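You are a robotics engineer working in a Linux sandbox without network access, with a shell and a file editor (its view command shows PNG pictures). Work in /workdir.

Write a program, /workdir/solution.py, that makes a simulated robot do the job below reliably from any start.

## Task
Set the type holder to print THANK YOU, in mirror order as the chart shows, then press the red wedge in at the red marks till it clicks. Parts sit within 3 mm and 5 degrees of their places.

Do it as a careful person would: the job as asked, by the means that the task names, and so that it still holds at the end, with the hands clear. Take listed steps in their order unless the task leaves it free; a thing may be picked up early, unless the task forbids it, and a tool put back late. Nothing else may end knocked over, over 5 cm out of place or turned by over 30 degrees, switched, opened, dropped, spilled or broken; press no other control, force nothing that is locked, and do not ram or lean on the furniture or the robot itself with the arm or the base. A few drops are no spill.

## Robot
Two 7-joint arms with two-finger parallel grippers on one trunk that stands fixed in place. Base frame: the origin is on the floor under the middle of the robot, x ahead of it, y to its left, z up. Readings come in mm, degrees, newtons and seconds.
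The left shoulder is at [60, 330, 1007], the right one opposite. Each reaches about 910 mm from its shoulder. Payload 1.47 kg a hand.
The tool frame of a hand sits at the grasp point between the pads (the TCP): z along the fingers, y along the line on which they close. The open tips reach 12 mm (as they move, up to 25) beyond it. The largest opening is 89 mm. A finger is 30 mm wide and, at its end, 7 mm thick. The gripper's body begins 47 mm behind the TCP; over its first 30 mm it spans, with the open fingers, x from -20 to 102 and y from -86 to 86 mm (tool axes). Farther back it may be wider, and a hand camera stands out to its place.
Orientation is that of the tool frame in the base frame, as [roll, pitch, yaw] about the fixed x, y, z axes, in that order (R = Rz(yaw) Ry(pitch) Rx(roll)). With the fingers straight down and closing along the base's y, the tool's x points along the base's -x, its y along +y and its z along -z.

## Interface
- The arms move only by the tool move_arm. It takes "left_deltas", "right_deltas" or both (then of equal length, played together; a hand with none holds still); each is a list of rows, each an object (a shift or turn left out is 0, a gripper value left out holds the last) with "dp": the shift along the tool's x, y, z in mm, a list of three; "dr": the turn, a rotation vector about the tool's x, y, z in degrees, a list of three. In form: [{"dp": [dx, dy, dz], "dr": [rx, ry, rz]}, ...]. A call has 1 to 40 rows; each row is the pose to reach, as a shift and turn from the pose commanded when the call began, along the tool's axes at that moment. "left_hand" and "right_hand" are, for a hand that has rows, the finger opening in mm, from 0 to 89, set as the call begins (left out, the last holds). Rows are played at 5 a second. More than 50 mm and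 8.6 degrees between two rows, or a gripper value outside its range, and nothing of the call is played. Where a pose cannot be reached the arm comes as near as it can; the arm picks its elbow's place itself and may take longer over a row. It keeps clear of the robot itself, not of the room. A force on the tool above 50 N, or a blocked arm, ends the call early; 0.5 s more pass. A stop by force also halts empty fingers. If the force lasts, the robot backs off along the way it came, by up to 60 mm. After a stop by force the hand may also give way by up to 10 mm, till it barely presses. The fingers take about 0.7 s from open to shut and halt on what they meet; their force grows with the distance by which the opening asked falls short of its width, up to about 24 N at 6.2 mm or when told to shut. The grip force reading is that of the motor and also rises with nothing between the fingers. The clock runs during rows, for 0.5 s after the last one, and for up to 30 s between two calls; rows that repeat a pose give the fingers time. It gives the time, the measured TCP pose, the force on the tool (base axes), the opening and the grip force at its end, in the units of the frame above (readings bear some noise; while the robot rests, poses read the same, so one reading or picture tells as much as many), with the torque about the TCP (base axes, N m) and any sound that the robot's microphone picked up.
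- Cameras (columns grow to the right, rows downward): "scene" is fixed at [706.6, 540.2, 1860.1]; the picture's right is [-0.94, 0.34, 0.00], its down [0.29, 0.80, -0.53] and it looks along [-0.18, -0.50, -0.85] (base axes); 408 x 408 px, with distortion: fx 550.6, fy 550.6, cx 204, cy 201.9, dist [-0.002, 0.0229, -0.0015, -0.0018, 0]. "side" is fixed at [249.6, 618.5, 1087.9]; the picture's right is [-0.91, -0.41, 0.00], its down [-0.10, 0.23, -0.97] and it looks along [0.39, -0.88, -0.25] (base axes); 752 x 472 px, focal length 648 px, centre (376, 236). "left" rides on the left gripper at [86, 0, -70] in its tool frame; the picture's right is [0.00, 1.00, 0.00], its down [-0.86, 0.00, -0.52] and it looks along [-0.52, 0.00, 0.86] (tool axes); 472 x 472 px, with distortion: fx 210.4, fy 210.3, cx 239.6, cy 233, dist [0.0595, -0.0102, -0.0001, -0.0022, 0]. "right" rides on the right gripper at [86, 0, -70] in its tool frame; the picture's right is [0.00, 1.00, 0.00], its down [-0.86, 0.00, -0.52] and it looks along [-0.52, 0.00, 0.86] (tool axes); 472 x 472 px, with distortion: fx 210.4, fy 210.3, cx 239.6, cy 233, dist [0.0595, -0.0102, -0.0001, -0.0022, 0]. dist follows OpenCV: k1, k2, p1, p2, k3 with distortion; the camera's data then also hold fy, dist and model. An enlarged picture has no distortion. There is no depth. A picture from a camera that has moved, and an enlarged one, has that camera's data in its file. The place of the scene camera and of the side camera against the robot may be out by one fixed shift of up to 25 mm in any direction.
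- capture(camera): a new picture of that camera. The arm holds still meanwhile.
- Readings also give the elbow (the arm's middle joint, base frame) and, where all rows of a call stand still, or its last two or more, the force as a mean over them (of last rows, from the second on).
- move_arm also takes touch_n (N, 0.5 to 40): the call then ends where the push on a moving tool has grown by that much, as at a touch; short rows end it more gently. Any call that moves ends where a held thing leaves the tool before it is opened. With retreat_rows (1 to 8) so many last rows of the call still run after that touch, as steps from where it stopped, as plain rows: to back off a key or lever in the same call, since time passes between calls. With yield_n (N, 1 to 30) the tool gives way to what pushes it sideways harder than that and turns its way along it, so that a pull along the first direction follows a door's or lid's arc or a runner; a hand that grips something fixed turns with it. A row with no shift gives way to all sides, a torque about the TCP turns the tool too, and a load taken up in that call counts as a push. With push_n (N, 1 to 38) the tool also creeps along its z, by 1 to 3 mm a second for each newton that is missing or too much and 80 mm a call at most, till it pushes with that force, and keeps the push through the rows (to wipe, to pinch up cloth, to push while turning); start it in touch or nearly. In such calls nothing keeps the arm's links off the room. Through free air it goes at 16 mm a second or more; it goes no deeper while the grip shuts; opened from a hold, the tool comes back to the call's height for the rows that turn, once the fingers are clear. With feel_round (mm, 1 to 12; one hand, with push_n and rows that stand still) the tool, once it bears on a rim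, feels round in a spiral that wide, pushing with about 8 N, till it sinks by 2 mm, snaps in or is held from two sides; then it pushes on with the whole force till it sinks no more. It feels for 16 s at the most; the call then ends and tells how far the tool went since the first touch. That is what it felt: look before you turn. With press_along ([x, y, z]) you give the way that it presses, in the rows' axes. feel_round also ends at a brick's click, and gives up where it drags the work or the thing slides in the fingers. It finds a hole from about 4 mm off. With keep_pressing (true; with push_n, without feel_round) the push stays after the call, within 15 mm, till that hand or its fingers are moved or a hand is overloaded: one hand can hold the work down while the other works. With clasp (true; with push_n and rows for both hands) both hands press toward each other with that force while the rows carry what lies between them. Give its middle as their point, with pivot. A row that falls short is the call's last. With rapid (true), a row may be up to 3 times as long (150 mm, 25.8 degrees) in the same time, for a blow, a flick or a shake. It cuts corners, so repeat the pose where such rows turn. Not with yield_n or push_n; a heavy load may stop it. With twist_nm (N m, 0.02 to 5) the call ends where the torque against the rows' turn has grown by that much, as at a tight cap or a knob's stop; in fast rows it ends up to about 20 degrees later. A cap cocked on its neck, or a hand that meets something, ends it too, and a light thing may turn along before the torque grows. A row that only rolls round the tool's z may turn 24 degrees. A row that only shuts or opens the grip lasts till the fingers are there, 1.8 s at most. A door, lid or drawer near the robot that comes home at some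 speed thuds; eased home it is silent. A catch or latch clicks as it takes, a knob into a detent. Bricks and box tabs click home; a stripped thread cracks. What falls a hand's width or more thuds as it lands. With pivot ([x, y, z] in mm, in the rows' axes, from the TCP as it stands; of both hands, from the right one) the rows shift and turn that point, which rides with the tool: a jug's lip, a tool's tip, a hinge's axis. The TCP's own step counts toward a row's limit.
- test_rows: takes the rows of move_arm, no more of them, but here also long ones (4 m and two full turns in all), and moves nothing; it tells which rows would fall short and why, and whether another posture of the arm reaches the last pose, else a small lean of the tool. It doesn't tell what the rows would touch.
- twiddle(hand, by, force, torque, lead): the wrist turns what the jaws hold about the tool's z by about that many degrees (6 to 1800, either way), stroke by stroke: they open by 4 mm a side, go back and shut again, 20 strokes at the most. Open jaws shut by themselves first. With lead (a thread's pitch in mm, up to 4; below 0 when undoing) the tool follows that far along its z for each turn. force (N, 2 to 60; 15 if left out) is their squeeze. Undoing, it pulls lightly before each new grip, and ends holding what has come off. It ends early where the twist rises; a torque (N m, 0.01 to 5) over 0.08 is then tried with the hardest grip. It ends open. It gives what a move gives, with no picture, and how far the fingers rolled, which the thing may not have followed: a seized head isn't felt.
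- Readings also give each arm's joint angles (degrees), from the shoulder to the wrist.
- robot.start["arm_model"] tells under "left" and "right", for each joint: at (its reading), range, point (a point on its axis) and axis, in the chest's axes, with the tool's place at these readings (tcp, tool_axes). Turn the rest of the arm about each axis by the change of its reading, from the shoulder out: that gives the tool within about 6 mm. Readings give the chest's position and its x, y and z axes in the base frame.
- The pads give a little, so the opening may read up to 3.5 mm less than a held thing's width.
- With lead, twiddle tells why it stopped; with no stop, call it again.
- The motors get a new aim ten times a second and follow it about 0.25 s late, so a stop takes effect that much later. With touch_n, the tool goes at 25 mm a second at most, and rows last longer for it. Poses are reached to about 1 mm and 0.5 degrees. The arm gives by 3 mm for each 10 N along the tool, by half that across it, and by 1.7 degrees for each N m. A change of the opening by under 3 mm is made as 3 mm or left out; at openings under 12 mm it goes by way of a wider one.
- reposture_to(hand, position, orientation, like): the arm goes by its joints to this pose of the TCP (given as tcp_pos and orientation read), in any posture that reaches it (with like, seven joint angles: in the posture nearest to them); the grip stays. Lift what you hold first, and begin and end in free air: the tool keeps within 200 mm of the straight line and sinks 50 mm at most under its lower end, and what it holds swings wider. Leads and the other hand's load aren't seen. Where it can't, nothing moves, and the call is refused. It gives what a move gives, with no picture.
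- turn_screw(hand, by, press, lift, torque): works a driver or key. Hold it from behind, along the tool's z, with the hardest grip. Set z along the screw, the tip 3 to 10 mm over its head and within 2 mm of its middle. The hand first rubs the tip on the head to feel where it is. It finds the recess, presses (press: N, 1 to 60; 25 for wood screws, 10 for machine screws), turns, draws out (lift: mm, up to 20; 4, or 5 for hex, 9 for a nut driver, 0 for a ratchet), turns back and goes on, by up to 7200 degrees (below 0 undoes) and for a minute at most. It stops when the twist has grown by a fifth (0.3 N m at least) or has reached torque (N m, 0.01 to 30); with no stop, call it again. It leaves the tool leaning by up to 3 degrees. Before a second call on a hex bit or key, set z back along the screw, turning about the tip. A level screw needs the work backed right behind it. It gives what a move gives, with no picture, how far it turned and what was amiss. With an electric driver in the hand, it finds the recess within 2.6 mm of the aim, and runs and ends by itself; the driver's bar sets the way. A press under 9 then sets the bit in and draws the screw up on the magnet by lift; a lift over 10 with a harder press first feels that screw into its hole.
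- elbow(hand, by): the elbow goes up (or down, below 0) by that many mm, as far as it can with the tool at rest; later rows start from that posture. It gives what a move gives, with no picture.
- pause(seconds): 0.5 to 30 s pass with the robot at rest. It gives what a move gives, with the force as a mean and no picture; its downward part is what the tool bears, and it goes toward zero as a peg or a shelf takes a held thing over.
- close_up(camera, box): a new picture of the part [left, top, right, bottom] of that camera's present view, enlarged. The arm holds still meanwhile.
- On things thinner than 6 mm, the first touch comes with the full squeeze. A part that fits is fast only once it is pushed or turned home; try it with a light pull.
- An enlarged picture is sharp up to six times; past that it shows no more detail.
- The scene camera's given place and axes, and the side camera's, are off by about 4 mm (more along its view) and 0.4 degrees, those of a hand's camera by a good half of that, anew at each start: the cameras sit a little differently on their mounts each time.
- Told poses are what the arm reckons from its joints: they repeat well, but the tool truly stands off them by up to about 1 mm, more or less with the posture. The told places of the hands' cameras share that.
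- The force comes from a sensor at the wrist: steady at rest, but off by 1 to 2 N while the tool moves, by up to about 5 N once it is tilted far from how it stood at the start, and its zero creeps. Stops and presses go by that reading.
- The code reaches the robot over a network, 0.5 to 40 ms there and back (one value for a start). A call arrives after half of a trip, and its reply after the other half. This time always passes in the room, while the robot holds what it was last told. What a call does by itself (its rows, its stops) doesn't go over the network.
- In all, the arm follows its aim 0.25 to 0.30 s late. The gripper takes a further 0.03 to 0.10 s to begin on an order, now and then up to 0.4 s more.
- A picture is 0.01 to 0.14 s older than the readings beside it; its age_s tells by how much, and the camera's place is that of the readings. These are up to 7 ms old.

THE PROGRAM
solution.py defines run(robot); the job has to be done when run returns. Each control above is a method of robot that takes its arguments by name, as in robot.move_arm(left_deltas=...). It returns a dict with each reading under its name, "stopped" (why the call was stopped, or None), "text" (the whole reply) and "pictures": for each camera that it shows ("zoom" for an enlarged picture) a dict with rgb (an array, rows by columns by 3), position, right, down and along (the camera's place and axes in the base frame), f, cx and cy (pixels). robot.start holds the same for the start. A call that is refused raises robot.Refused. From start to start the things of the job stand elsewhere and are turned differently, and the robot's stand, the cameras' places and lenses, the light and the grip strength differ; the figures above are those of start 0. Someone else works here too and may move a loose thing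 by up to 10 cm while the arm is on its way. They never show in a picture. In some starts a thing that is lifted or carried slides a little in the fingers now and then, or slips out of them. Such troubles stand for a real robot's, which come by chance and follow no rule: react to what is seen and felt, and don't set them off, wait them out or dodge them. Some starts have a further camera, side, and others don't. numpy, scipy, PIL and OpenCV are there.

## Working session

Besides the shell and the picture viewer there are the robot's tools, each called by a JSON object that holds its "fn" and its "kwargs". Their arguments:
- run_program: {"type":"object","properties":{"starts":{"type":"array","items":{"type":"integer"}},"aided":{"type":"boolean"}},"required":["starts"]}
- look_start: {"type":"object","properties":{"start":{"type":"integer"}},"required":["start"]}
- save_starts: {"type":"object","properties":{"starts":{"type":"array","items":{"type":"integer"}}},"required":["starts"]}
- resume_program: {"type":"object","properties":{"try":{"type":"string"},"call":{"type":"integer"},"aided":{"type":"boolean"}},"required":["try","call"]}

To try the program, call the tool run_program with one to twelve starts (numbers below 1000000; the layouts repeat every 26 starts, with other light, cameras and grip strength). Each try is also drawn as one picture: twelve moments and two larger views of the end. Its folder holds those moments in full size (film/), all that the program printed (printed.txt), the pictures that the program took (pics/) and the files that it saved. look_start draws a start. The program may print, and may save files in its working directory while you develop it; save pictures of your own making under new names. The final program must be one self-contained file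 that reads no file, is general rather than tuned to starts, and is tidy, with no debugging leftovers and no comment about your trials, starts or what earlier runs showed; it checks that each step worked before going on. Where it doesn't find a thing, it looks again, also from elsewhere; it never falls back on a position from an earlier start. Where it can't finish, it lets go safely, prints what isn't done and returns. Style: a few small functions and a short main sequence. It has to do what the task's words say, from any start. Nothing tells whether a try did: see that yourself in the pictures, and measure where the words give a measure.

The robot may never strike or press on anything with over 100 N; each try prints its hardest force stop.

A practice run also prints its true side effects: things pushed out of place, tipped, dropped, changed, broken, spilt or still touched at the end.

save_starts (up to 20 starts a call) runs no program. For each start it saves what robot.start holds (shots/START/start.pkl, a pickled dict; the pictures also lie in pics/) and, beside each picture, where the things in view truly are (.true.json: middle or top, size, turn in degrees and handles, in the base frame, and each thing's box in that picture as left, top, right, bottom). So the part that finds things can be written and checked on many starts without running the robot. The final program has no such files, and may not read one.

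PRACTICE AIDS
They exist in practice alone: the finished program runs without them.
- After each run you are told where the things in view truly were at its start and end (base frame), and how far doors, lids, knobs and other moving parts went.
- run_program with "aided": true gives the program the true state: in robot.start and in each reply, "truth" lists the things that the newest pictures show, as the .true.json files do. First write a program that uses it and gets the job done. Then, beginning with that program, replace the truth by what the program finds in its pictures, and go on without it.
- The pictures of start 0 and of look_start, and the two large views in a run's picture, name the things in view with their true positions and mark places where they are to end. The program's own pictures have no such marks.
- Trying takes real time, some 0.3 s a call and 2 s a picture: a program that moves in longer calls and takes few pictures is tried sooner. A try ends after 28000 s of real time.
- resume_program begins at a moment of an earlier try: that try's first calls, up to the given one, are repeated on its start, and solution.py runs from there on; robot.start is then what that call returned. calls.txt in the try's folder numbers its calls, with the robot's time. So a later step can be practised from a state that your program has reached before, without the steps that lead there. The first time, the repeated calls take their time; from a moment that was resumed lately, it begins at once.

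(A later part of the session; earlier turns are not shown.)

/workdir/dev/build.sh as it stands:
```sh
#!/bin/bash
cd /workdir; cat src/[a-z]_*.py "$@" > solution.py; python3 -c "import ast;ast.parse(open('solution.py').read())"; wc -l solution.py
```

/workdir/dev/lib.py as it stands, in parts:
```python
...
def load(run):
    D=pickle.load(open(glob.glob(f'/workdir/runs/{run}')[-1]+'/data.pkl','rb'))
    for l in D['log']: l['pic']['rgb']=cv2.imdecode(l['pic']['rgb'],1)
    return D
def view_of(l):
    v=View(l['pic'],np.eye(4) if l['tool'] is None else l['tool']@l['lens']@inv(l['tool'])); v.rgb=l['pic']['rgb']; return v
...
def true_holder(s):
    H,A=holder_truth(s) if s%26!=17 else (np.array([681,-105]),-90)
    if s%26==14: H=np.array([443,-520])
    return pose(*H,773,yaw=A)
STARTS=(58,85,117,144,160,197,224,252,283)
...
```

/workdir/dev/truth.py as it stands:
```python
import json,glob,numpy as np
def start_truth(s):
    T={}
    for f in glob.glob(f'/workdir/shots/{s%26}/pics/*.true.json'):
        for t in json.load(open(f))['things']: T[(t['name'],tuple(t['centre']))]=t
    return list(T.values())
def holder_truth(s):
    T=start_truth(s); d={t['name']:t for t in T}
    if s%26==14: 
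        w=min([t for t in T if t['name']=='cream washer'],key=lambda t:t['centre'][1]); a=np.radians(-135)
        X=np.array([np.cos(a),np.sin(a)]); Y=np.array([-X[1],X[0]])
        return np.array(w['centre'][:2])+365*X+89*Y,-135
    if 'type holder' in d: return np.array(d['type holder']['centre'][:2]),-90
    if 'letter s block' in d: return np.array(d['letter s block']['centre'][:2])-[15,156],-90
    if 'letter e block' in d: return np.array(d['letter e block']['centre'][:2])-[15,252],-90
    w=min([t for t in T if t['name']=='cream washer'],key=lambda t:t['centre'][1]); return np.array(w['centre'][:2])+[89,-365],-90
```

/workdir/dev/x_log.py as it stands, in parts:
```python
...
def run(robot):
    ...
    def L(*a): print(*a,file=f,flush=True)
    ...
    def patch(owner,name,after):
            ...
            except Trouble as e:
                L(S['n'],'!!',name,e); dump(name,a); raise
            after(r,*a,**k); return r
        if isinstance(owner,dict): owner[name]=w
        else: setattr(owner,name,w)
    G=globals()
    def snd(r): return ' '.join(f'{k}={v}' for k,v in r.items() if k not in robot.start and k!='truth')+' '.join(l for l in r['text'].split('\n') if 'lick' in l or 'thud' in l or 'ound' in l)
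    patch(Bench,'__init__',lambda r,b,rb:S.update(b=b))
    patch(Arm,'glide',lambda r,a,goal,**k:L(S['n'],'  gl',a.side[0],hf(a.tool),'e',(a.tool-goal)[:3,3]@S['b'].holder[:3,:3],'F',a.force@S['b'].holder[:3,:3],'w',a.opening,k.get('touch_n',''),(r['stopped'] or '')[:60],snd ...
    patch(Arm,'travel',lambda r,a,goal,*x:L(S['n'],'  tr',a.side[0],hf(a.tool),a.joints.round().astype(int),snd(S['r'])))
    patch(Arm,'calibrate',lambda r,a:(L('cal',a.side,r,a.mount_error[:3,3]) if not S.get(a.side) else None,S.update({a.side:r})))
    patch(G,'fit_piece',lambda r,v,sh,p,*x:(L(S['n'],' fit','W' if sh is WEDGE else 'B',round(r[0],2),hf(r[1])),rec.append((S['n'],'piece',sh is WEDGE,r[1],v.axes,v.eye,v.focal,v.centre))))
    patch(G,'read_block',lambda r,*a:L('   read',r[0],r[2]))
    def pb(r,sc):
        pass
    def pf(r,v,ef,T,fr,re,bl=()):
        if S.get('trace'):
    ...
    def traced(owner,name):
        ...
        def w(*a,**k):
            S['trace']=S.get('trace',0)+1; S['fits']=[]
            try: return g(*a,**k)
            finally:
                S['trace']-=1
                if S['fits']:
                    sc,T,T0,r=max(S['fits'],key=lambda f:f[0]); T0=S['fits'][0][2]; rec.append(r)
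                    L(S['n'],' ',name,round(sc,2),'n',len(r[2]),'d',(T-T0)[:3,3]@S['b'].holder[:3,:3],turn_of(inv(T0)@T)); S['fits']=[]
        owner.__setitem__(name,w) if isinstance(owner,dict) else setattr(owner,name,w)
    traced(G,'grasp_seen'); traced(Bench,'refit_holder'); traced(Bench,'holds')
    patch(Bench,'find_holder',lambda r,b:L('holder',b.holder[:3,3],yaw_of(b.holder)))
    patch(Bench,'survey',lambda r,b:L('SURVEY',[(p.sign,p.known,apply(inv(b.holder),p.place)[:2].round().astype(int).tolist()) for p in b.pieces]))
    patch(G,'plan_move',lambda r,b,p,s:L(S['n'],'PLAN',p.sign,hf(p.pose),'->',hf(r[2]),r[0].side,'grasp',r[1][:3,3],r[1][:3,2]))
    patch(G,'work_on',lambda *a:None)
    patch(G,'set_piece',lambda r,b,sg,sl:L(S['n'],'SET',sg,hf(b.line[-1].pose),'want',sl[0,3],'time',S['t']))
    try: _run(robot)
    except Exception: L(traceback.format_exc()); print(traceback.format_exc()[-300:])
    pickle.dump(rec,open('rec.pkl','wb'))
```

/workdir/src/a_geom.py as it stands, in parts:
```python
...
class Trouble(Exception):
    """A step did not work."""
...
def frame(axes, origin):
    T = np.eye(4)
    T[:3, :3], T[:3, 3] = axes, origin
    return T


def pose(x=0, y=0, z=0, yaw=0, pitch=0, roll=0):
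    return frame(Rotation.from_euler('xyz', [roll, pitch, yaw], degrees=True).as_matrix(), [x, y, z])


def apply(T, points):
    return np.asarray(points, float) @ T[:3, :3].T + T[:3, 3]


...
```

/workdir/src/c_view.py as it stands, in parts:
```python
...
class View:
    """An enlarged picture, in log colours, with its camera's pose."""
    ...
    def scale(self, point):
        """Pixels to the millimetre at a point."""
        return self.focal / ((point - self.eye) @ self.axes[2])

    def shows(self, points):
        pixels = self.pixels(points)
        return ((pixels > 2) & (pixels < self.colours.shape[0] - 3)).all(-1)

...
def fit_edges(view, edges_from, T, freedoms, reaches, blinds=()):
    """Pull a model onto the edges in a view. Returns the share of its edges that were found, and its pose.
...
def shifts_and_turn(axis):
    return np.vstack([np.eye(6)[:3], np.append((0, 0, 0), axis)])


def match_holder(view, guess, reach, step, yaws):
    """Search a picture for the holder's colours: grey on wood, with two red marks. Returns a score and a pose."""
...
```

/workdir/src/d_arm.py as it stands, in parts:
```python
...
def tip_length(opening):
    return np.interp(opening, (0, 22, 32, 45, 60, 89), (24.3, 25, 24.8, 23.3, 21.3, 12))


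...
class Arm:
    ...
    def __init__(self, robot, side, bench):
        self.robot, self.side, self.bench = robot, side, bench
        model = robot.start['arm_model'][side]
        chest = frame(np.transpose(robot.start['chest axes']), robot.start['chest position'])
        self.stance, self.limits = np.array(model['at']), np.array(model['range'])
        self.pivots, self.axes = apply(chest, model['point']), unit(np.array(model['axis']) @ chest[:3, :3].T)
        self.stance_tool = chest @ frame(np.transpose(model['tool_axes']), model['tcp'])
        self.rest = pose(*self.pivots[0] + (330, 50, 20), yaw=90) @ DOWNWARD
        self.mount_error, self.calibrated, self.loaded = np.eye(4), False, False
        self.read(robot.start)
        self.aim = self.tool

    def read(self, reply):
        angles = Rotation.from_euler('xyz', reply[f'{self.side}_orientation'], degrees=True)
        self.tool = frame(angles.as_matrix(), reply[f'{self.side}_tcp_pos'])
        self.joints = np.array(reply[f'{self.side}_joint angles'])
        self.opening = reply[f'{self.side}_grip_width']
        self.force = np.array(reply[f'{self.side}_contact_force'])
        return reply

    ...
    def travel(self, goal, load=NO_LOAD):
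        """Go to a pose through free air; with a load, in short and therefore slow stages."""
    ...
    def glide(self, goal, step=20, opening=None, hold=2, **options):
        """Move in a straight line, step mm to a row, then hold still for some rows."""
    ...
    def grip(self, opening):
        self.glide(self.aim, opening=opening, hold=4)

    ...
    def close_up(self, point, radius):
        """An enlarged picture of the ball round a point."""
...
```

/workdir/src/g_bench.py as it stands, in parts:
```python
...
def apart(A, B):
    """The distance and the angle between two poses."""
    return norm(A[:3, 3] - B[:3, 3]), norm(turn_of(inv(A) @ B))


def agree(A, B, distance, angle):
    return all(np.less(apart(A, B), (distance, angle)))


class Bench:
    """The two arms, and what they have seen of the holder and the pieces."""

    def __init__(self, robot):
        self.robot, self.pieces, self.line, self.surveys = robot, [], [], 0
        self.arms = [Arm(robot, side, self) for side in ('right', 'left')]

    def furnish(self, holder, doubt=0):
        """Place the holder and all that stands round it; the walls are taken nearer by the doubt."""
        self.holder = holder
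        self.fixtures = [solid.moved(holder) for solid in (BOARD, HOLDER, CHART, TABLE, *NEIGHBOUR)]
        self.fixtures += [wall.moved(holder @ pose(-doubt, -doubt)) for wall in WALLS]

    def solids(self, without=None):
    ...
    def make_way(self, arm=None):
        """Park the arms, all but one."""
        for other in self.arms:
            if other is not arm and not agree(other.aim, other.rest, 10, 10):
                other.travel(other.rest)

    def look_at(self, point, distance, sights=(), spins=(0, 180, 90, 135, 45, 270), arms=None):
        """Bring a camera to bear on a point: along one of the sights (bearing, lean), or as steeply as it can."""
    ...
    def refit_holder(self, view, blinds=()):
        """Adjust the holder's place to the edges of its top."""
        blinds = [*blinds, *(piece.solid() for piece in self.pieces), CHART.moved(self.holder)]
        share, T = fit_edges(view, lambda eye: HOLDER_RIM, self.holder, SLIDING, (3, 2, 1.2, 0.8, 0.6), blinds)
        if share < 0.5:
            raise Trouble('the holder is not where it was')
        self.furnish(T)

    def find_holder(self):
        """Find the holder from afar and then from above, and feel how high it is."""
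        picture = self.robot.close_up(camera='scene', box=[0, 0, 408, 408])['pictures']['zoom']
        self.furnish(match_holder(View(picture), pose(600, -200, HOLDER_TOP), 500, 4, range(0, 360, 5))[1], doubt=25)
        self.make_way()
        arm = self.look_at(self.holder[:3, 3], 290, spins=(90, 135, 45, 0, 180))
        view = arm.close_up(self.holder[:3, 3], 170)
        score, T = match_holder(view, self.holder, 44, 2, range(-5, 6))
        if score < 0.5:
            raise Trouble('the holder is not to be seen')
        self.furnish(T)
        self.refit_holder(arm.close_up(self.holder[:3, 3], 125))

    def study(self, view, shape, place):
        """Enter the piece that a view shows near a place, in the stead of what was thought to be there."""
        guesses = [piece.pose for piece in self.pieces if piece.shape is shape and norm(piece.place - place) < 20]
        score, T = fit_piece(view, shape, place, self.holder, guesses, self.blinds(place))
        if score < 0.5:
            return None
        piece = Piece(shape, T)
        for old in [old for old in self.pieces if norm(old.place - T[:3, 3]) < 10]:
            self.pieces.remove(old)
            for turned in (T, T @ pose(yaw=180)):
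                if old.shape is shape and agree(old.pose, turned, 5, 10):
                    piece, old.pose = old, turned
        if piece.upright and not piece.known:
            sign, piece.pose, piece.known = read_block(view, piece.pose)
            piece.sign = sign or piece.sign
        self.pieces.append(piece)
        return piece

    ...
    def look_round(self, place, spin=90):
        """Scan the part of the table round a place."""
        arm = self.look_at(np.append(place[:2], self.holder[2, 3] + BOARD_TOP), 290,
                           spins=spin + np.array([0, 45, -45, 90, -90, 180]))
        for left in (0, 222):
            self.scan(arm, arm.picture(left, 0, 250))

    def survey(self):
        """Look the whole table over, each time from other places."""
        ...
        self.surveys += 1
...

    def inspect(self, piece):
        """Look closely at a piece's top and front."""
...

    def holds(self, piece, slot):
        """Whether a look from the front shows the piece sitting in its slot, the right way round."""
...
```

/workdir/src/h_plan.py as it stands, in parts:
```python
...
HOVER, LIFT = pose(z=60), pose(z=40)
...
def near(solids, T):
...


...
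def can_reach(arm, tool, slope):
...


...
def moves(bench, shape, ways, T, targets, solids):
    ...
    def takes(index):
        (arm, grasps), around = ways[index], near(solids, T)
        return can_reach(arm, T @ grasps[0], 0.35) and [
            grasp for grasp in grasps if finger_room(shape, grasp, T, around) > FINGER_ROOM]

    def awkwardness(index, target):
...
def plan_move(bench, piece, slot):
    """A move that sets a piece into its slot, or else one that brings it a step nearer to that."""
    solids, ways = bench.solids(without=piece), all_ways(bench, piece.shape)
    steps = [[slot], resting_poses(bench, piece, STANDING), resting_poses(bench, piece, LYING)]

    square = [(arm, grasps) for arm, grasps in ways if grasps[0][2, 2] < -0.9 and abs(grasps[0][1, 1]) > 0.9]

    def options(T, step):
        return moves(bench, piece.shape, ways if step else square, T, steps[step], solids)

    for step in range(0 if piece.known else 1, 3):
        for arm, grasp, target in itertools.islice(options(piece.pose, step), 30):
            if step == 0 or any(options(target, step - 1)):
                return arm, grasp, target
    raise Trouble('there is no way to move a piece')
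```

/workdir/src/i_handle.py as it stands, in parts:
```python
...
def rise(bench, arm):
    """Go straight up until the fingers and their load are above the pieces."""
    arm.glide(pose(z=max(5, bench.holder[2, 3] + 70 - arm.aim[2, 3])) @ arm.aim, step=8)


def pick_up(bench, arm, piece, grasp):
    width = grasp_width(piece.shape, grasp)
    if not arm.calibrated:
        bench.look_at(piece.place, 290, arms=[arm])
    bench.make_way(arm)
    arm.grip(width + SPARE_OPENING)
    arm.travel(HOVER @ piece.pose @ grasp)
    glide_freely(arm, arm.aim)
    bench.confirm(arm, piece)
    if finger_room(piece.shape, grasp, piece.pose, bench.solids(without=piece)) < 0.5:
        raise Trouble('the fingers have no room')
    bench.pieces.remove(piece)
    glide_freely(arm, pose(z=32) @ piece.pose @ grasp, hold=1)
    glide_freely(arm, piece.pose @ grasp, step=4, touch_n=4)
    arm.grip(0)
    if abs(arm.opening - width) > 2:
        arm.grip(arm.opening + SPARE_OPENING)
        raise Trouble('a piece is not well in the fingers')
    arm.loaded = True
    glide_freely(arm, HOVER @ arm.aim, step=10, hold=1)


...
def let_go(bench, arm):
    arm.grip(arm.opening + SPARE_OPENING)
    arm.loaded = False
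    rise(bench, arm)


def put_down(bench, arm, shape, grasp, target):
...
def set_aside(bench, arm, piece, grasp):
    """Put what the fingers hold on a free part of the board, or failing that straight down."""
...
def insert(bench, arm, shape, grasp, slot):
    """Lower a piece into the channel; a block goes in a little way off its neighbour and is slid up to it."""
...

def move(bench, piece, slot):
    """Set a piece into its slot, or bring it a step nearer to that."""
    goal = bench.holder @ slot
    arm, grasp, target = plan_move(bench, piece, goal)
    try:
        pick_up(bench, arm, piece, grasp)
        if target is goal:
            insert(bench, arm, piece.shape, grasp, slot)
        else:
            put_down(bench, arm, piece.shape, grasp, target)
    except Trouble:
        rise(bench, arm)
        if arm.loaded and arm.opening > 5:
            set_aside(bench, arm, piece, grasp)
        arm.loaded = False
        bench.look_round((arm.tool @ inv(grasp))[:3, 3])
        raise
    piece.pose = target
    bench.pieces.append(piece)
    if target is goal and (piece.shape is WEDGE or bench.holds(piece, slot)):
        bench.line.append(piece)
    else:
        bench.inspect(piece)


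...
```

View /workdir/start0/pics/000_scene.png

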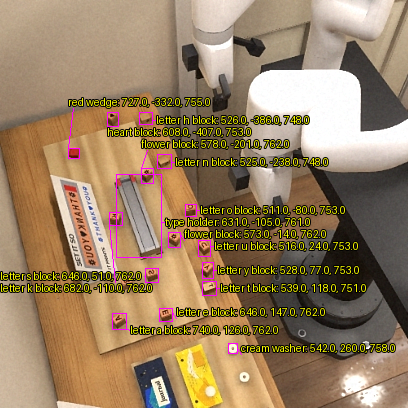

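```bash
cd /workdir; export OMP_NUM_THREADS=1; cat > dev/t19.py <<'E'
exec(open('/workdir/dev/lib.py').read())
for s in STARTS:
    D=load(f'011_start{s}'); H=true_holder(s); out=[]
    for l in D['log']:
        if l['tool'] is None: continue
        v=view_of(l)
        if not v.shows(apply(H,HOLDER.corners)).all(): continue
        sc=v.scale(H[:3,3])
        if sc<1.2: continue
        for dz in (0,8):
            sh,T=fit_edges(v,lambda e:HOLDER_RIM,pose(z=dz)@H,shifts_and_turn((0,0,1)),(4,3,3,2,1.2,0.8,0.6))
            out.append(f"sc{sc:.1f} {sh:.2f} {(T-H)[:3,3].round(1)}")
    print(s,out)
E
python3 dev/t19.py; grep -n "holder" runs/015_start0/log.txt | head -20
```

```text
58 ['sc1.3 0.77 [1.6 1.8 2.4]', 'sc1.3 0.77 [1.6 1.8 2.4]']
85 ['sc1.3 0.62 [1.3 0.4 2.7]', 'sc1.3 0.62 [1.3 0.4 2.7]']
117 ['sc1.4 0.75 [ 0.7 -1.5  1.7]', 'sc1.4 0.75 [ 0.7 -1.5  1.7]']
144 ['sc1.4 0.34 [0.5 3.  3.8]', 'sc1.4 0.24 [  5.3 -19.2  -9.7]', 'sc1.4 0.44 [-0.4 -0.3  0.3]', 'sc1.4 0.44 [-0.4 -0.3  0.3]', 'sc1.5 0.42 [  2.7  12.9 -16.6]', 'sc1.5 0.43 [ 2.9  9.  -6.1]', 'sc1.5 0.48 [2.9 6.7 9. ]', 'sc1.5 0.45 [-3.3  2.6 11.9]', 'sc1.3 0.49 [ 9.7 -3.8 11.1]', 'sc1.3 0.28 [ 3.8  1.9 10.8]']
160 ['sc1.3 0.66 [0.4 1.2 1.9]', 'sc1.3 0.66 [0.4 1.2 1.9]']
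197 ['sc1.3 0.82 [ 1.2 -1.5  1. ]', 'sc1.3 0.82 [ 1.2 -1.5  1. ]']
224 ['sc1.3 0.73 [0.5 0.1 2.5]', 'sc1.3 0.73 [0.5 0.1 2.5]']
252 ['sc1.3 0.75 [ 0.2 -0.2  1.3]', 'sc1.3 0.75 [ 0.2 -0.2  1.3]', 'sc1.5 0.59 [-0.4 -0.7  0.5]', 'sc1.5 0.59 [-0.4 -0.7  0.5]']
283 ['sc1.3 0.71 [-0.4 -0.3  2. ]', 'sc1.3 0.71 [-0.4 -0.3  2. ]', 'sc1.5 0.56 [-0.2 -0.3  1.8]', 'sc1.5 0.56 [-0.2 -0.3  1.8]']
6:8   refit_holder 0.51 n 398 d [ 0.7 -0.6  0. ] [0.  0.  0.3]
7:holder [ 631.4 -104.7  773. ] -89.73172191389237
60:63   refit_holder 0.73 n 63 d [ 0.  -0.2  0. ] [ 0.   0.  -0.4]
70:73   refit_holder 0.68 n 211 d [ 0.1 -0.3  0. ] [0.  0.  0.1]
86:88   refit_holder 0.72 n 97 d [-0.1  0.4  0. ] [ 0.  0. -0.]
96:98   refit_holder 0.65 n 232 d [-0.1 -0.3  0. ] [0. 0. 0.]
112:113   refit_holder 0.72 n 121 d [-0.4  0.1  0. ] [0. 0. 0.]
122:123   refit_holder 0.63 n 253 d [ 0.1 -0.1  0. ] [ 0.  0. -0.]
138:138   refit_holder 0.66 n 141 d [-0.1  0.2  0. ] [0.  0.  0.1]
148:148   refit_holder 0.64 n 279 d [ 0.  -0.1  0. ] [ 0.  0. -0.]
164:165   refit_holder 0.66 n 143 d [-0.  0.  0.] [ 0.  0. -0.]
174:175   refit_holder 0.61 n 349 d [-0.   0.1  0. ] [0.  0.  0.1]
210:212   refit_holder 0.66 n 183 d [-0.2  0.1  0. ] [ 0.   0.  -0.1]
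220:222   refit_holder 0.6 n 398 d [ 0.6 -0.3  0. ] [0.  0.  0.1]
257:261   refit_holder 0.57 n 174 d [-0.   0.3  0. ] [ 0.   0.  -0.1]
267:271   refit_holder 0.61 n 382 d [ 0.5 -0.2  0. ] [0.  0.  0.1]
305:314   refit_holder 0.63 n 176 d [-0.   0.3  0. ] [ 0.  0. -0.]
315:324   refit_holder 0.65 n 359 d [-0.3 -0.3  0. ] [0. 0. 0.]
352:362   refit_holder 0.59 n 176 d [-0.  0.  0.] [ 0.  0. -0.]
362:372   refit_holder 0.65 n 338 d [0.1 0.  0. ] [0. 0. 0.]
```

```bash
cd /workdir; python3 - <<'E'
import re
def sub(f,a,b):
    s=open(f).read(); assert s.count(a)==1,(f,a,s.count(a)); open(f,'w').write(s.replace(a,b))
sub('src/d_arm.py',"self.mount_error, self.calibrated, self.loaded = np.eye(4), False, False","self.mount_error, self.calibrated, self.load = np.eye(4), False, None")
sub('src/d_arm.py',"        self.force = np.array(reply[f'{self.side}_contact_force'])\n","")
sub('src/g_bench.py',"""        self.robot, self.pieces, self.line, self.surveys = robot, [], [], 0
""","""        self.robot, self.surveys = robot, 0
        self.pieces, self.line = [], []
        self.leads, self.tried = [], []
""")
sub('src/g_bench.py','''    """The two arms, and what they have seen of the holder and the pieces."""''','''    """The two arms, and what they have seen of the holder and the pieces.

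    The line holds the pieces that are set, the leads are places that need a fresh look, and tried
    lists the grasps of the present piece, so that one that has failed is not taken again.
    """''')
sub('src/g_bench.py',"        if share < 0.5:\n            raise Trouble('the holder is not where it was')","        if share < 0.35:\n            raise Trouble('the holder is not where it was')")
s=open('src/g_bench.py').read()
a=s.index("    def find_holder"); b=s.index("    def study")
s=s[:a]+'''    def find_holder(self, spins):
        """Find the holder from afar and then from above, and feel how high it is."""
        picture = self.robot.close_up(camera='scene', box=[0, 0, 408, 408])['pictures']['zoom']
        self.furnish(match_holder(View(picture), pose(600, -200, HOLDER_TOP), 500, 4, range(0, 360, 5))[1], doubt=25)
        self.make_way()
        arm = self.look_at(self.holder[:3, 3], 290, spins=spins)
        score, T = match_holder(arm.close_up(self.holder[:3, 3], 170), self.holder, 44, 2, range(-5, 6))
        if score < 0.5:
            raise Trouble('the holder is not to be seen')
        self.furnish(T)
        self.refit_holder(arm.close_up(self.holder[:3, 3], 125))
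        arm, over = self.point_at(pose(yaw=90))
        if not arm.glide(pose(z=-10) @ over, step=1, touch_n=3)['stopped']:
            raise Trouble('the holder is not to be felt')
        self.furnish(pose(z=(arm.tool - over)[2, 3]) @ self.holder)
        arm.glide(LIFT @ over)

    def point_at(self, spot):
        """Bring shut fingers close over a spot in the holder's frame. Returns the arm and its pose at the touch."""
        for arm, yaw in itertools.product(self.arms, (0, 180)):
            over = self.holder @ spot @ pose(z=tip_length(0), yaw=yaw) @ DOWNWARD
            if can_reach(arm, over, 0.1):
                self.make_way(arm)
                arm.travel(LIFT @ over)
                arm.grip(0)
                arm.glide(pose(z=10) @ over, step=10, hold=1)
                return arm, over
        raise Trouble('no hand reaches the holder')

'''+s[b:]
open('src/g_bench.py','w').write(s)
sub('src/h_plan.py',"""        (arm, grasps), around = ways[index], near(solids, T)
        return can_reach(arm, T @ grasps[0], 0.35) and [
""","""        (arm, grasps), around = ways[index], near(solids, T)
        failed = any(other is arm and agree(tool, T @ grasps[0], 25, 10) for other, tool in bench.tried)
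        return not failed and can_reach(arm, T @ grasps[0], 0.35) and [
""")
sub('src/h_plan.py',"""    raise Trouble('there is no way to move a piece')""","""    bench.tried.clear()
    raise Trouble('there is no way to move a piece')""")
s=open('src/i_handle.py').read()
s=s.replace('''    arm.glide(pose(z=max(5, bench.holder[2, 3] + 70 - arm.aim[2, 3])) @ arm.aim, step=8)
''','''    height = bench.holder[2, 3] + 70 - arm.aim[2, 3]
    if height > 1:
        arm.glide(pose(z=height) @ arm.aim, step=8)
''').replace("    arm.loaded = True\n","    arm.load = piece, grasp\n").replace("    arm.loaded = False\n    rise","    arm.load = None\n    rise")
a=s.index("def move(")
s=s[:a]+'''def free_hands(bench):
    """Lift the hands off the table, and put down what they hold."""
    for arm in bench.arms:
        rise(bench, arm)
        if arm.load and arm.opening > 5:
            set_aside(bench, arm, *arm.load)
        arm.load = None


def move(bench, piece, slot):
    """Set a piece into its slot, or bring it a step nearer to that."""
    goal = bench.holder @ slot
    arm, grasp, target = plan_move(bench, piece, goal)
    bench.tried.append((arm, piece.pose @ grasp))
    bench.leads = [piece.place]
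    pick_up(bench, arm, piece, grasp)
    bench.leads.append(target[:3, 3])
    if target is goal:
        insert(bench, arm, piece.shape, grasp, slot)
    else:
        put_down(bench, arm, piece.shape, grasp, target)
    piece.pose = target
    bench.pieces.append(piece)
    if target is goal and bench.holds(piece, slot):
        bench.line.append(piece)
    else:
        bench.inspect(piece)
    bench.leads = []


def work_on(bench, sign, slot):
    """Take the next step toward having the piece with a sign in its slot."""
    free_hands(bench)
    while bench.leads:
        bench.look_round(bench.leads.pop())
    loose = [piece for piece in bench.pieces if piece not in bench.line]
    pieces = [piece for piece in loose if piece.sign == sign] or [piece for piece in loose if not piece.sign]
    if not pieces:
        return bench.survey()
    piece = min(pieces, key=lambda piece: apart(piece.pose, bench.holder @ slot)[0])
    if piece.upright and not piece.known:
        bench.inspect(piece)
    if piece.sign == sign or not piece.upright:
        move(bench, piece, slot)
    elif not piece.sign:
        bench.pieces.remove(piece)


def set_piece(bench, sign, slot):
    count, bench.tried = len(bench.line), []
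    for _ in range(20):
        try:
            work_on(bench, sign, slot)
        except Trouble as trouble:
            print(f'{sign}: {trouble}')
        if len(bench.line) > count:
            return
    raise Trouble(f'the {sign} could not be set')


def press_wedge(bench):
    """Press on the wedge's head, with the fingers clear of the last block, harder each time till it clicks."""
    arm, over = bench.point_at(WEDGE_SLOT @ pose(11.5, 0, WEDGE.size[2] / 2))
    clicked = any(arm.glide(pose(z=-12) @ over, step=0.7, touch_n=force).get('heard') for force in (17, 22, 27))
    arm.glide(LIFT @ over)
    if not clicked:
        raise Trouble('the wedge does not click')


def check_line(bench):
    for piece, slot in zip(bench.line, [*SLOTS, WEDGE_SLOT]):
        if not bench.holds(piece, slot):
            raise Trouble(f'the {piece.sign} is not seen in its place')


# ---------------------------------------------------------------- the job

def persist(step, *variants):
    """Try a step with each variant of its argument until it works."""
    for variant in variants[:-1]:
        try:
            return step(variant)
        except Trouble as trouble:
            print(f'{trouble}; trying again')
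    return step(variants[-1])


def clear_hands(bench):
    free_hands(bench)
    bench.make_way()


def run(robot):
    bench = Bench(robot)
    try:
        persist(bench.find_holder, (90, 135, 45, 0, 180), (180, 135, 90, 0), (0, 45, 90, 180))
        for sign, slot in zip([*LINE, 'wedge'], [*SLOTS, WEDGE_SLOT]):
            set_piece(bench, sign, slot)
        persist(press_wedge, bench, bench)
        print('The line is set and the wedge has clicked.')
    except Trouble as trouble:
        print(f'Not done: {trouble}. Still to set: {[*LINE, "wedge"][len(bench.line):]}; the wedge has not clicked.')
    try:
        clear_hands(bench)
    except Trouble as trouble:
        print(f'The hands are not parked: {trouble}')
'''
open('src/i_handle.py','w').write(s)
s=open('dev/x_log.py').read()
s=s.replace("a.force@S['b'].holder[:3,:3]","np.array(r[a.side+'_contact_force'])@S['b'].holder[:3,:3]")
a=s.index("    def snd"); b=s.index("\n",a)
s=s[:a]+"    def snd(r): return 'HEARD '+r['heard'] if r.get('heard') else ''"+s[b:]
s=s.replace("lambda r,b:L('holder'","lambda r,b,sp:L('holder'")
s=s.replace("sc,T,T0,r=max(S['fits'],key=lambda f:f[0]); T0=S['fits'][0][2]; rec.append(r)","""T0=S['fits'][len(S['fits'])//2 if name=='grasp_seen' else 0][2]
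                    sc,T,_,r=max(S['fits'],key=lambda f:f[0]-(name=='grasp_seen')*np.dot(apart(T0,f[1]),(0.02,0.003))); rec.append(r)""")
s=s.replace("    patch(G,'work_on',lambda *a:None)\n","    patch(G,'work_on',lambda *a:None)\n    patch(G,'press_wedge',lambda *a:L(S['n'],'PRESSED time',S['t']))\n")
open('dev/x_log.py','w').write(s)
E
bash dev/build.sh dev/x_log.py; cat runs/015_start0/printed.txt | head; ls runs/015_start0
```

```text
1178 solution.py
calls.txt
film
film.png
log.txt
pics
printed.txt
rec.pkl
solution.py
```

{"fn": "run_program", "kwargs": {"starts": [27,28,55,56]}}

```text
start 27: the program ran to its end; ended at 177 s after 114 calls; force stops 0; side effects: none; picture: runs/018_start27/film.png
truly, at the start (base frame, mm): flower block middle [723.0, -408.0, 762.0], turned -177.0 degrees; letter u block middle [568.0, -42.0, 753.0], turned 12.0 degrees; letter o block middle [798.0, -428.0, 762.0], turned 168.0 degrees; letter y block middle [571.0, 55.0, 753.0], turned -87.0 degrees; heart block middle [730.0, -265.0, 762.0], turned -43.0 degrees; letter k block middle [728.0, -60.0, 762.0], turned 106.0 degrees; letter n block middle [630.0, -109.0, 762.0], turned 92.0 degrees; letter a block middle [629.0, -73.0, 762.0], turned 26.0 degrees; letter h block middle [593.0, -492.0, 753.0], turned -105.0 degrees; letter t block middle [583.0, -160.0, 753.0], turned 7.0 degrees; flower block middle [753.0, -361.0, 762.0], turned -141.0 degrees; red wedge middle [546.0, -300.0, 746.0], turned 146.0 degrees; cream washer middle [592.0, 210.0, 758.0], turned -90.0 degrees; letter s block middle [696.0, 1.0, 762.0], turned -90.0 degrees; letter e block middle [696.0, 97.0, 762.0], turned -90.0 degrees; cream washer middle [592.0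, 270.0, 758.0], turned -90.0 degrees
truly, at the end (base frame, mm): flower block middle [723.0, -408.0, 762.0], turned -177.0 degrees; letter u block middle [681.0, -84.0, 776.0], turned -90.0 degrees; letter o block middle [798.0, -428.0, 762.0], turned 168.0 degrees; letter y block middle [571.0, 55.0, 753.0], turned -87.0 degrees; heart block middle [730.0, -265.0, 762.0], turned -43.0 degrees; letter k block middle [728.0, -60.0, 762.0], turned 106.0 degrees; letter n block middle [630.0, -109.0, 762.0], turned 92.0 degrees; letter a block middle [629.0, -73.0, 762.0], turned 26.0 degrees; letter h block middle [593.0, -492.0, 753.0], turned -105.0 degrees; letter t block middle [583.0, -160.0, 753.0], turned 7.0 degrees; flower block middle [681.0, -68.0, 776.0], turned 90.0 degrees; red wedge middle [546.0, -300.0, 746.0], turned 146.0 degrees; spacer strip middle [578.0, 399.0, 758.0], turned -90.0 degrees; cream washer middle [592.0, 270.0, 758.0], turned -90.0 degrees; spacer strip middle [622.0, 399.0, 758.0], turned -90.0 degrees; spacer strip middle [578.0, 551.0, 758.0], turned -90.0 degrees
O: a piece is not where it was
O: there is no way to move a piece
O: there is no way to move a piece
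O: there is no way to move a piece
O: there is no way to move a piece
O: there is no way to move a piece
O: there is no way to move a piece
O: there is no way to move a piece
O: there is no way to move a piece
O: there is no way to move a piece
O: there is no way to move a piece
O: there is no way to move a piece
O: there is no way to move a piece
O: there is no way to move a piece
O: there is no way to move a piece
O: there is no way to move a piece
O: there is no way to move a piece
O: there is no way to move a piece
O: there is no way to move a piece
O: there is no way to move a piece
Not done: the O could not be set. Still to set: ['O', 'Y', 'heart', 'K', 'N', 'A', 'H', 'T', 'flower', 'wedge']; the wedge has not clicked.

start 28: the program ran to its end; ended at 188 s after 126 calls; force stops 0; side effects: none; picture: runs/018_start28/film.png
truly, at the start (base frame, mm): flower block middle [574.0, -166.0, 762.0], turned 102.0 degrees; letter u block middle [683.0, 124.0, 762.0], turned -161.0 degrees; letter o block middle [674.0, -276.0, 762.0], turned 59.0 degrees; letter y block middle [661.0, 87.0, 762.0], turned 92.0 degrees; heart block middle [614.0, -270.0, 762.0], turned -167.0 degrees; letter k block middle [526.0, 12.0, 751.0], turned -81.0 degrees; letter n block middle [766.0, -426.0, 753.0], turned -10.0 degrees; letter a block middle [525.0, 100.0, 753.0], turned 100.0 degrees; letter h block middle [528.0, -177.0, 753.0], turned 8.0 degrees; letter t block middle [521.0, -72.0, 753.0], turned -111.0 degrees; flower block middle [739.0, -308.0, 762.0], turned -8.0 degrees; red wedge middle [681.0, -161.0, 755.0], turned -19.0 degrees; type holder middle [631.0, -105.0, 761.0], turned -90.0 degrees; type board middle [676.0, -105.0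, 747.0], turned -90.0 degrees; cream washer middle [542.0, 260.0, 758.0], turned -90.0 degrees; type chart middle [751.0, -105.0, 790.0], turned -90.0 degrees
truly, at the end (base frame, mm): flower block middle [574.0, -166.0, 762.0], turned 102.0 degrees; letter u block middle [683.0, 124.0, 762.0], turned -161.0 degrees; letter o block middle [674.0, -276.0, 762.0], turned 59.0 degrees; letter y block middle [661.0, 87.0, 762.0], turned 92.0 degrees; heart block middle [614.0, -270.0, 762.0], turned -167.0 degrees; letter k block middle [588.0, 54.0, 762.0], turned -45.0 degrees; letter n block middle [766.0, -426.0, 753.0], turned -10.0 degrees; letter a block middle [525.0, 100.0, 753.0], turned 100.0 degrees; letter h block middle [528.0, -177.0, 753.0], turned 8.0 degrees; letter t block middle [521.0, -72.0, 753.0], turned -111.0 degrees; flower block middle [739.0, -308.0, 762.0], turned -8.0 degrees; red wedge middle [681.0, -161.0, 755.0], turned -19.0 degrees; spacer strip middle [528.0, 449.0, 758.0], turned -90.0 degrees; cream washer middle [542.0, 320.0, 758.0], turned -90.0 degrees; cream washer middle [542.0, 260.0, 758.0], turned -90.0 degrees; spacer strip middle [572.0, 449.0, 758.0], turned -90.0 degrees
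flower: a piece is not where it was
flower: a piece is not where it was
flower: there is no way to move a piece
flower: there is no way to move a piece
flower: there is no way to move a piece
flower: there is no way to move a piece
flower: there is no way to move a piece
flower: there is no way to move a piece
flower: there is no way to move a piece
flower: there is no way to move a piece
flower: there is no way to move a piece
flower: there is no way to move a piece
flower: there is no way to move a piece
flower: there is no way to move a piece
flower: there is no way to move a piece
flower: there is no way to move a piece
flower: there is no way to move a piece
flower: there is no way to move a piece
flower: there is no way to move a piece
Not done: the flower could not be set. Still to set: ['flower', 'U', 'O', 'Y', 'heart', 'K', 'N', 'A', 'H', 'T', 'flower', 'wedge']; the wedge has not clicked.

start 55: the program ran to its end; ended at 838 s after 558 calls; force stops 0; side effects: ts wedge is still touched; picture: runs/018_start55/film.png
truly, at the start (base frame, mm): flower block middle [641.0, -487.0, 753.0], turned -166.0 degrees; letter u block middle [525.0, 109.0, 753.0], turned -138.0 degrees; letter o block middle [576.0, -104.0, 762.0], turned -35.0 degrees; letter y block middle [777.0, 3.0, 762.0], turned -105.0 degrees; heart block middle [533.0, -307.0, 748.0], turned -70.0 degrees; letter k block middle [537.0, -161.0, 753.0], turned -98.0 degrees; letter n block middle [526.0, -425.0, 753.0], turned 103.0 degrees; letter a block middle [687.0, 81.0, 762.0], turned -112.0 degrees; letter h block middle [770.0, -365.0, 762.0], turned -105.0 degrees; letter t block middle [559.0, 20.0, 762.0], turned -159.0 degrees; flower block middle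 [699.0, -424.0, 762.0], turned 12.0 degrees; red wedge middle [580.0, -249.0, 755.0], turned -176.0 degrees; letter s block middle [646.0, 1.0, 762.0], turned -90.0 degrees; letter e block middle [646.0, 97.0, 762.0], turned -90.0 degrees; type holder middle [631.0, -155.0, 761.0], turned -90.0 degrees; cream washer middle [542.0, 210.0, 758.0], turned -90.0 degrees
truly, at the end (base frame, mm): flower block middle [631.0, -227.0, 776.0], turned -90.0 degrees; letter u block middle [631.0, -84.0, 776.0], turned -90.0 degrees; letter o block middle [631.0, -100.0, 776.0], turned -90.0 degrees; letter y block middle [631.0, -116.0, 776.0], turned -90.0 degrees; heart block middle [631.0, -132.0, 776.0], turned -90.0 degrees; letter k block middle [631.0, -148.0, 776.0], turned -90.0 degrees; letter n block middle [631.0, -164.0, 776.0], turned -90.0 degrees; letter a block middle [631.0, -180.0, 776.0], turned -90.0 degrees; letter h block middle [631.0, -196.0, 776.0], turned -90.0 degrees; letter t block middle [631.0, -212.0, 776.0], turned -90.0 degrees; flower block middle [631.0, -68.0, 776.0], turned 90.0 degrees; red wedge middle [581.0, -316.0, 820.0], turned -120.0 degrees; type holder middle [631.0, -155.0, 761.0], turned -90.0 degrees; type board middle [676.0, -155.0, 747.0], turned -90.0 degrees; type chart middle [751.0, -155.0, 790.0], turned -90.0 degrees; spacer strip middle [528.0, 399.0, 758.0], turned -90.0 degrees
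A: a piece is not well in the fingers
wedge: a move was refused: it found no way there; nothing moved
wedge: a move was refused: it found no way there; nothing moved
wedge: a move was refused: it found no way there; nothing moved
wedge: a move was refused: it found no way there; nothing moved
wedge: a move was refused: it found no way there; nothing moved
wedge: a move was refused: it found no way there; nothing moved
wedge: a move was refused: it found no way there; nothing moved
wedge: a move was refused: it found no way there; nothing moved
wedge: a move was refused: it found no way there; nothing moved
wedge: a move was refused: it found no way there; nothing moved
wedge: a move was refused: it found no way there; nothing moved
wedge: a move was refused: it found no way there; nothing moved
wedge: a move was refused: it found no way there; nothing moved
wedge: a move was refused: it found no way there; nothing moved
wedge: a move was refused: it found no way there; nothing moved
wedge: a move was refused: it found no way there; nothing moved
wedge: a move was refused: it found no way there; nothing moved
wedge: a move was refused: it found no way there; nothing moved
wedge: a move was refused: it found no way there; nothing moved
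Not done: the wedge could not be set. Still to set: ['wedge']; the wedge has not clicked.
The hands are not parked: a move was refused: it found no way there; nothing moved

start 56: the program ran to its end; ended at 798 s after 507 calls; force stops 0; side effects: none; picture: runs/018_start56/film.png
truly, at the start (base frame, mm): flower block middle [523.0, -302.0, 753.0], turned 12.0 degrees; letter u block middle [519.0, -206.0, 753.0], turned 15.0 degrees; letter o block middle [694.0, -414.0, 753.0], turned 160.0 degrees; letter y block middle [638.0, 86.0, 762.0], turned -72.0 degrees; heart block middle [544.0, -437.0, 753.0], turned -167.0 degrees; letter k block middle [710.0, 135.0, 762.0], turned -90.0 degrees; letter n block middle [687.0, -200.0, 762.0], turned -107.0 degrees; letter a block middle [577.0, 84.0, 762.0], turned -178.0 degrees; letter h block middle [559.0, -286.0, 762.0], turned -175.0 degrees; letter t block middle [779.0, 70.0, 762.0], turned 113.0 degrees; flower block middle [634.0, -430.0, 753.0], turned -101.0 degrees; red wedge middle [561.0, -158.0, 755.0], turned -174.0 degrees; cream washer middle [542.0, 260.0, 758.0], turned -90.0 degrees; letter e block middle [646.0, 147.0, 762.0], turned -90.0 degrees; cream washer middle [542.0, 320.0, 758.0], turned -90.0 degrees; letter s block middle [646.0, 51.0, 762.0], turned -90.0 degrees
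truly, at the end (base frame, mm): flower block middle [631.0, -18.0, 776.0], turned -90.0 degrees; letter u block middle [631.0, -34.0, 776.0], turned -90.0 degrees; letter o block middle [631.0, -50.0, 776.0], turned -90.0 degrees; letter y block middle [631.0, -66.0, 776.0], turned -90.0 degrees; heart block middle [631.0, -82.0, 776.0], turned -90.0 degrees; letter k block middle [631.0, -98.0, 776.0], turned -90.0 degrees; letter n block middle [631.0, -113.0, 776.0], turned -90.0 degrees; letter a block middle [631.0, -129.0, 776.0], turned -90.0 degrees; letter h block middle [631.0, -145.0, 776.0], turned -90.0 degrees; letter t block middle [631.0, -161.0, 776.0], turned -90.0 degrees; flower block middle [631.0, -177.0, 776.0], turned 90.0 degrees; red wedge middle [631.0, -193.0, 775.0], turned 90.0 degrees; spacer strip middle [528.0, 449.0, 758.0], turned -90.0 degrees; cream washer middle [542.0, 320.0, 758.0], turned -90.0 degrees; cream washer middle [542.0, 260.0, 758.0], turned -90.0 degrees; spacer strip middle [572.0, 449.0, 758.0], turned -90.0 degrees
The line is set and the wedge has clicked.
```

```bash
cd /workdir; echo; head -60 runs/018_start28/log.txt | cut -c1-220; echo ======; grep -n "" runs/018_start27/log.txt | sed -n '/SET U/,$p' | head -40 | cut -c1-200
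```

```text
2   tr r [ 183.9 -246.2  253.9] y180.0 t0.1d [ -44  -40   40  132   25   81 -106] 
4   tr l [-476.4 -245.7  254.2] y180.0 t0.1d [ -9 -28   0 134   0  75  81] 
6   tr l [  0.4 -70.3 220. ] y89.8 t0.1d [40 43  1 51  0 86 40] 
7   gl l [  0.2 -69.9 219.7] y89.8 t0.1d e [ 0.2  0.1 -0.3] F [0.  0.  0.1] w 59.8   
cal left True [-4.6 -0.8 -1.9]
10   refit_holder 0.58 n 398 d [0.  1.1 0. ] [0.  0.  0.1]
12   tr l [-484.1 -240.2  253.7] y179.9 t0.3d [ -9 -29   0 134   0  74  81] 
14   tr r [ 0.6 -0.1 63.2] y89.9 t0.2d [21 36  1 89 -1 55 22] 
15   gl r [ 0.3 -0.  63.9] y90.0 t0.1d e [ 0.3 -0.  -0.4] F [-0.1 -0.2  0. ] w 0.0   
16   gl r [ 0.2  0.3 34.2] y90.0 t0.1d e [ 0.2  0.3 -0.1] F [-0.1 -0.2  0.1] w 0.0   
17   gl r [ 0.3  0.3 24.3] y90.0 t0.1d e [ 0.3  0.3 10. ] F [-0.2 -0.2  0.4] w 0.0 3 stopped in row 12 (right hand): the force on the tool change 
18   gl r [-0.3 -0.8 64.4] y90.0 t0.1d e [-0.3 -0.8  0.1] F [-0.  -0.2 -0.2] w 0.0   
holder [ 631.1 -104.   773. ] -89.8736121114927
19   gl r [-0.3 -0.5 69.6] y90.0 t0.1d e [-0.3 -0.5 -0.4] F [-0.2 -0.2 -0.2] w 0.0   
20   tr r [241.   19.6 195.9] y90.2 t0.1d [ 14  25 -20  85   9  71  -7] 
21   gl r [239.9  19.3 196.1] y90.2 t0.1d e [-0.1 -0.7  0.1] F [-0.1 -0.4 -0.2] w 60.5   
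cal right True [ 2.2 -4.5 -3.6]
24  fit B 0.8 [ 56.3 -51.3 -10.6] y-168.0 t0.0
   read flower True
25  fit B 0.76 [162.6 -13.3 -10.6] y102.5 t0.0
   read heart True
26  fit B 0.6 [170.   47.6 -10.6] y148.1 t0.0
   read O True
27  fit B 0.49 [203.8 113.  -10.6] y-98.8 t0.0
28  fit W 0.31 [96.1 -2.9 15.3] y88.6 t25.9
29  fit W 0.4 [93.5 25.8  3.6] y88.5 t18.1
30  fit W 0.73 [ 54.2  57.5 -18. ] y-104.1 t90.0
32  fit B 0.56 [324.7 138.1 -19.6] y-101.0 t0.0
   read N True
33   tr r [ 240.1 -150.3  196.2] y90.0 t0.3d [-22 -10  19 127   4  62  -5] 
34   gl r [ 240.1 -150.   196.1] y90.0 t0.2d e [ 0.1 -0.   0.1] F [-0.  -0.4 -0.3] w 60.5   
36  fit B 0.7 [-34.9 -99.9 -19.6] y157.0 t0.0
   read T True
37  fit B 0.67 [ 70.8 -95.  -19.6] y96.6 t0.0
   read H True
38  fit W 0.44 [ 99.  -11.7  15.8] y88.6 t32.2
40   tr r [  -0.5 -120.1  195.9] y90.1 t0.1d [ 27   7   0 109   0  65  26] 
41   gl r [  -0.1 -120.   196.3] y90.1 t0.1d e [-0.1 -0.   0.3] F [-0.1 -0.4 -0.4] w 60.5   
43  fit B 0.68 [-118.5  -99.   -22.1] y7.6 t90.0
44  fit B 0.71 [-207.7  -97.1  -19.6] y-170.9 t0.0
   read A True
45  fit B 0.74 [-155.5   23.9  -10.6] y178.8 t0.0
   read S True
46  fit B 0.87 [-191.5   39.8  -10.6] y-179.1 t0.0
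   read None False
48  fit B 0.77 [176.6  45.6 -10.6] y-133.1 t0.0
   read None False
49  fit W 0.49 [ 89.6 -15.7  15. ] y-86.7 t67.3d
50  fit W 0.3 [90.6 19.  14.6] y-94.4 t68.6d
51   tr r [-219.5 -149.4  196.6] y90.0 t0.1d [46 29  1 78  0 74 47] 
52   gl r [-220.3 -149.8  195.3] y90.0 t0.1d e [-0.3  0.2 -0.7] F [-0.3 -0.1 -0.1] w 59.8   
55  fit B 0.64 [-114.2 -103.5  -22.1] y7.3 t90.0
56  fit B 0.59 [ -25.4 -110.2  -17.8] y159.7 t15.2
58   tr r [ 175.5 -241.9  253.5] y-179.9 t0.1d [-15 -30  19 134  10  76 -91] 
60   tr l [-220.3   29.2  196. ] y90.2 t0.2d [19 35  0 68  0 77 20] 
61   gl l [-220.2   30.1  195.9] y89.8 t0.1d e [-0.2  0.1 -0.1] F [0.3 0.2 0.1] w 59.8   
63  fit B 0.8 [-251.9   15.3  -10.6] y179.5 t0.0
   read E True
64  fit B 0.76 [-228.8   52.   -10.6] y108.2 t0.0
   read U True
======
114:106 SET U [-69.9  -0.1   3.5] y0.2 t0.0 want -70.0 time 136.6
115:107   gl r [ -69.4 -106.3   70.2] y89.9 t25.2d e [ 0.5 -0.2  0.2] F [-0.2  0.5  0.2] w 60.1   
116:109   tr r [230.3  54.2  85.9] y89.0 t24.9d [  5  56  -3  53 -22  79   9] 
117:110   gl r [230.   54.1  85.9] y89.0 t25.0d e [-0.1 -0.2  0.3] F [-0.2  0.3  0.3] w 60.1   
118:111  fit B 0.54 [275.2 117.2  -7.4] y-101.0 t23.2
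119:112 !! work_on a piece is not where it was
120:112 !! plan_move there is no way to move a piece
121:112 !! work_on there is no way to move a piece
122:112 !! plan_move there is no way to move a piece
123:112 !! work_on there is no way to move a piece
124:112 !! plan_move there is no way to move a piece
125:112 !! work_on there is no way to move a piece
126:112 !! plan_move there is no way to move a piece
127:112 !! work_on there is no way to move a piece
128:112 !! plan_move there is no way to move a piece
129:112 !! work_on there is no way to move a piece
130:112 !! plan_move there is no way to move a piece
131:112 !! work_on there is no way to move a piece
132:112 !! plan_move there is no way to move a piece
133:112 !! work_on there is no way to move a piece
134:112 !! plan_move there is no way to move a piece
135:112 !! work_on there is no way to move a piece
136:112 !! plan_move there is no way to move a piece
137:112 !! work_on there is no way to move a piece
138:112 !! plan_move there is no way to move a piece
139:112 !! work_on there is no way to move a piece
140:112 !! plan_move there is no way to move a piece
141:112 !! work_on there is no way to move a piece
142:112 !! plan_move there is no way to move a piece
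143:112 !! work_on there is no way to move a piece
144:112 !! plan_move there is no way to move a piece
145:112 !! work_on there is no way to move a piece
146:112 !! plan_move there is no way to move a piece
147:112 !! work_on there is no way to move a piece
148:112 !! plan_move there is no way to move a piece
149:112 !! work_on there is no way to move a piece
150:112 !! plan_move there is no way to move a piece
151:112 !! work_on there is no way to move a piece
152:112 !! plan_move there is no way to move a piece
153:112 !! work_on there is no way to move a piece
```

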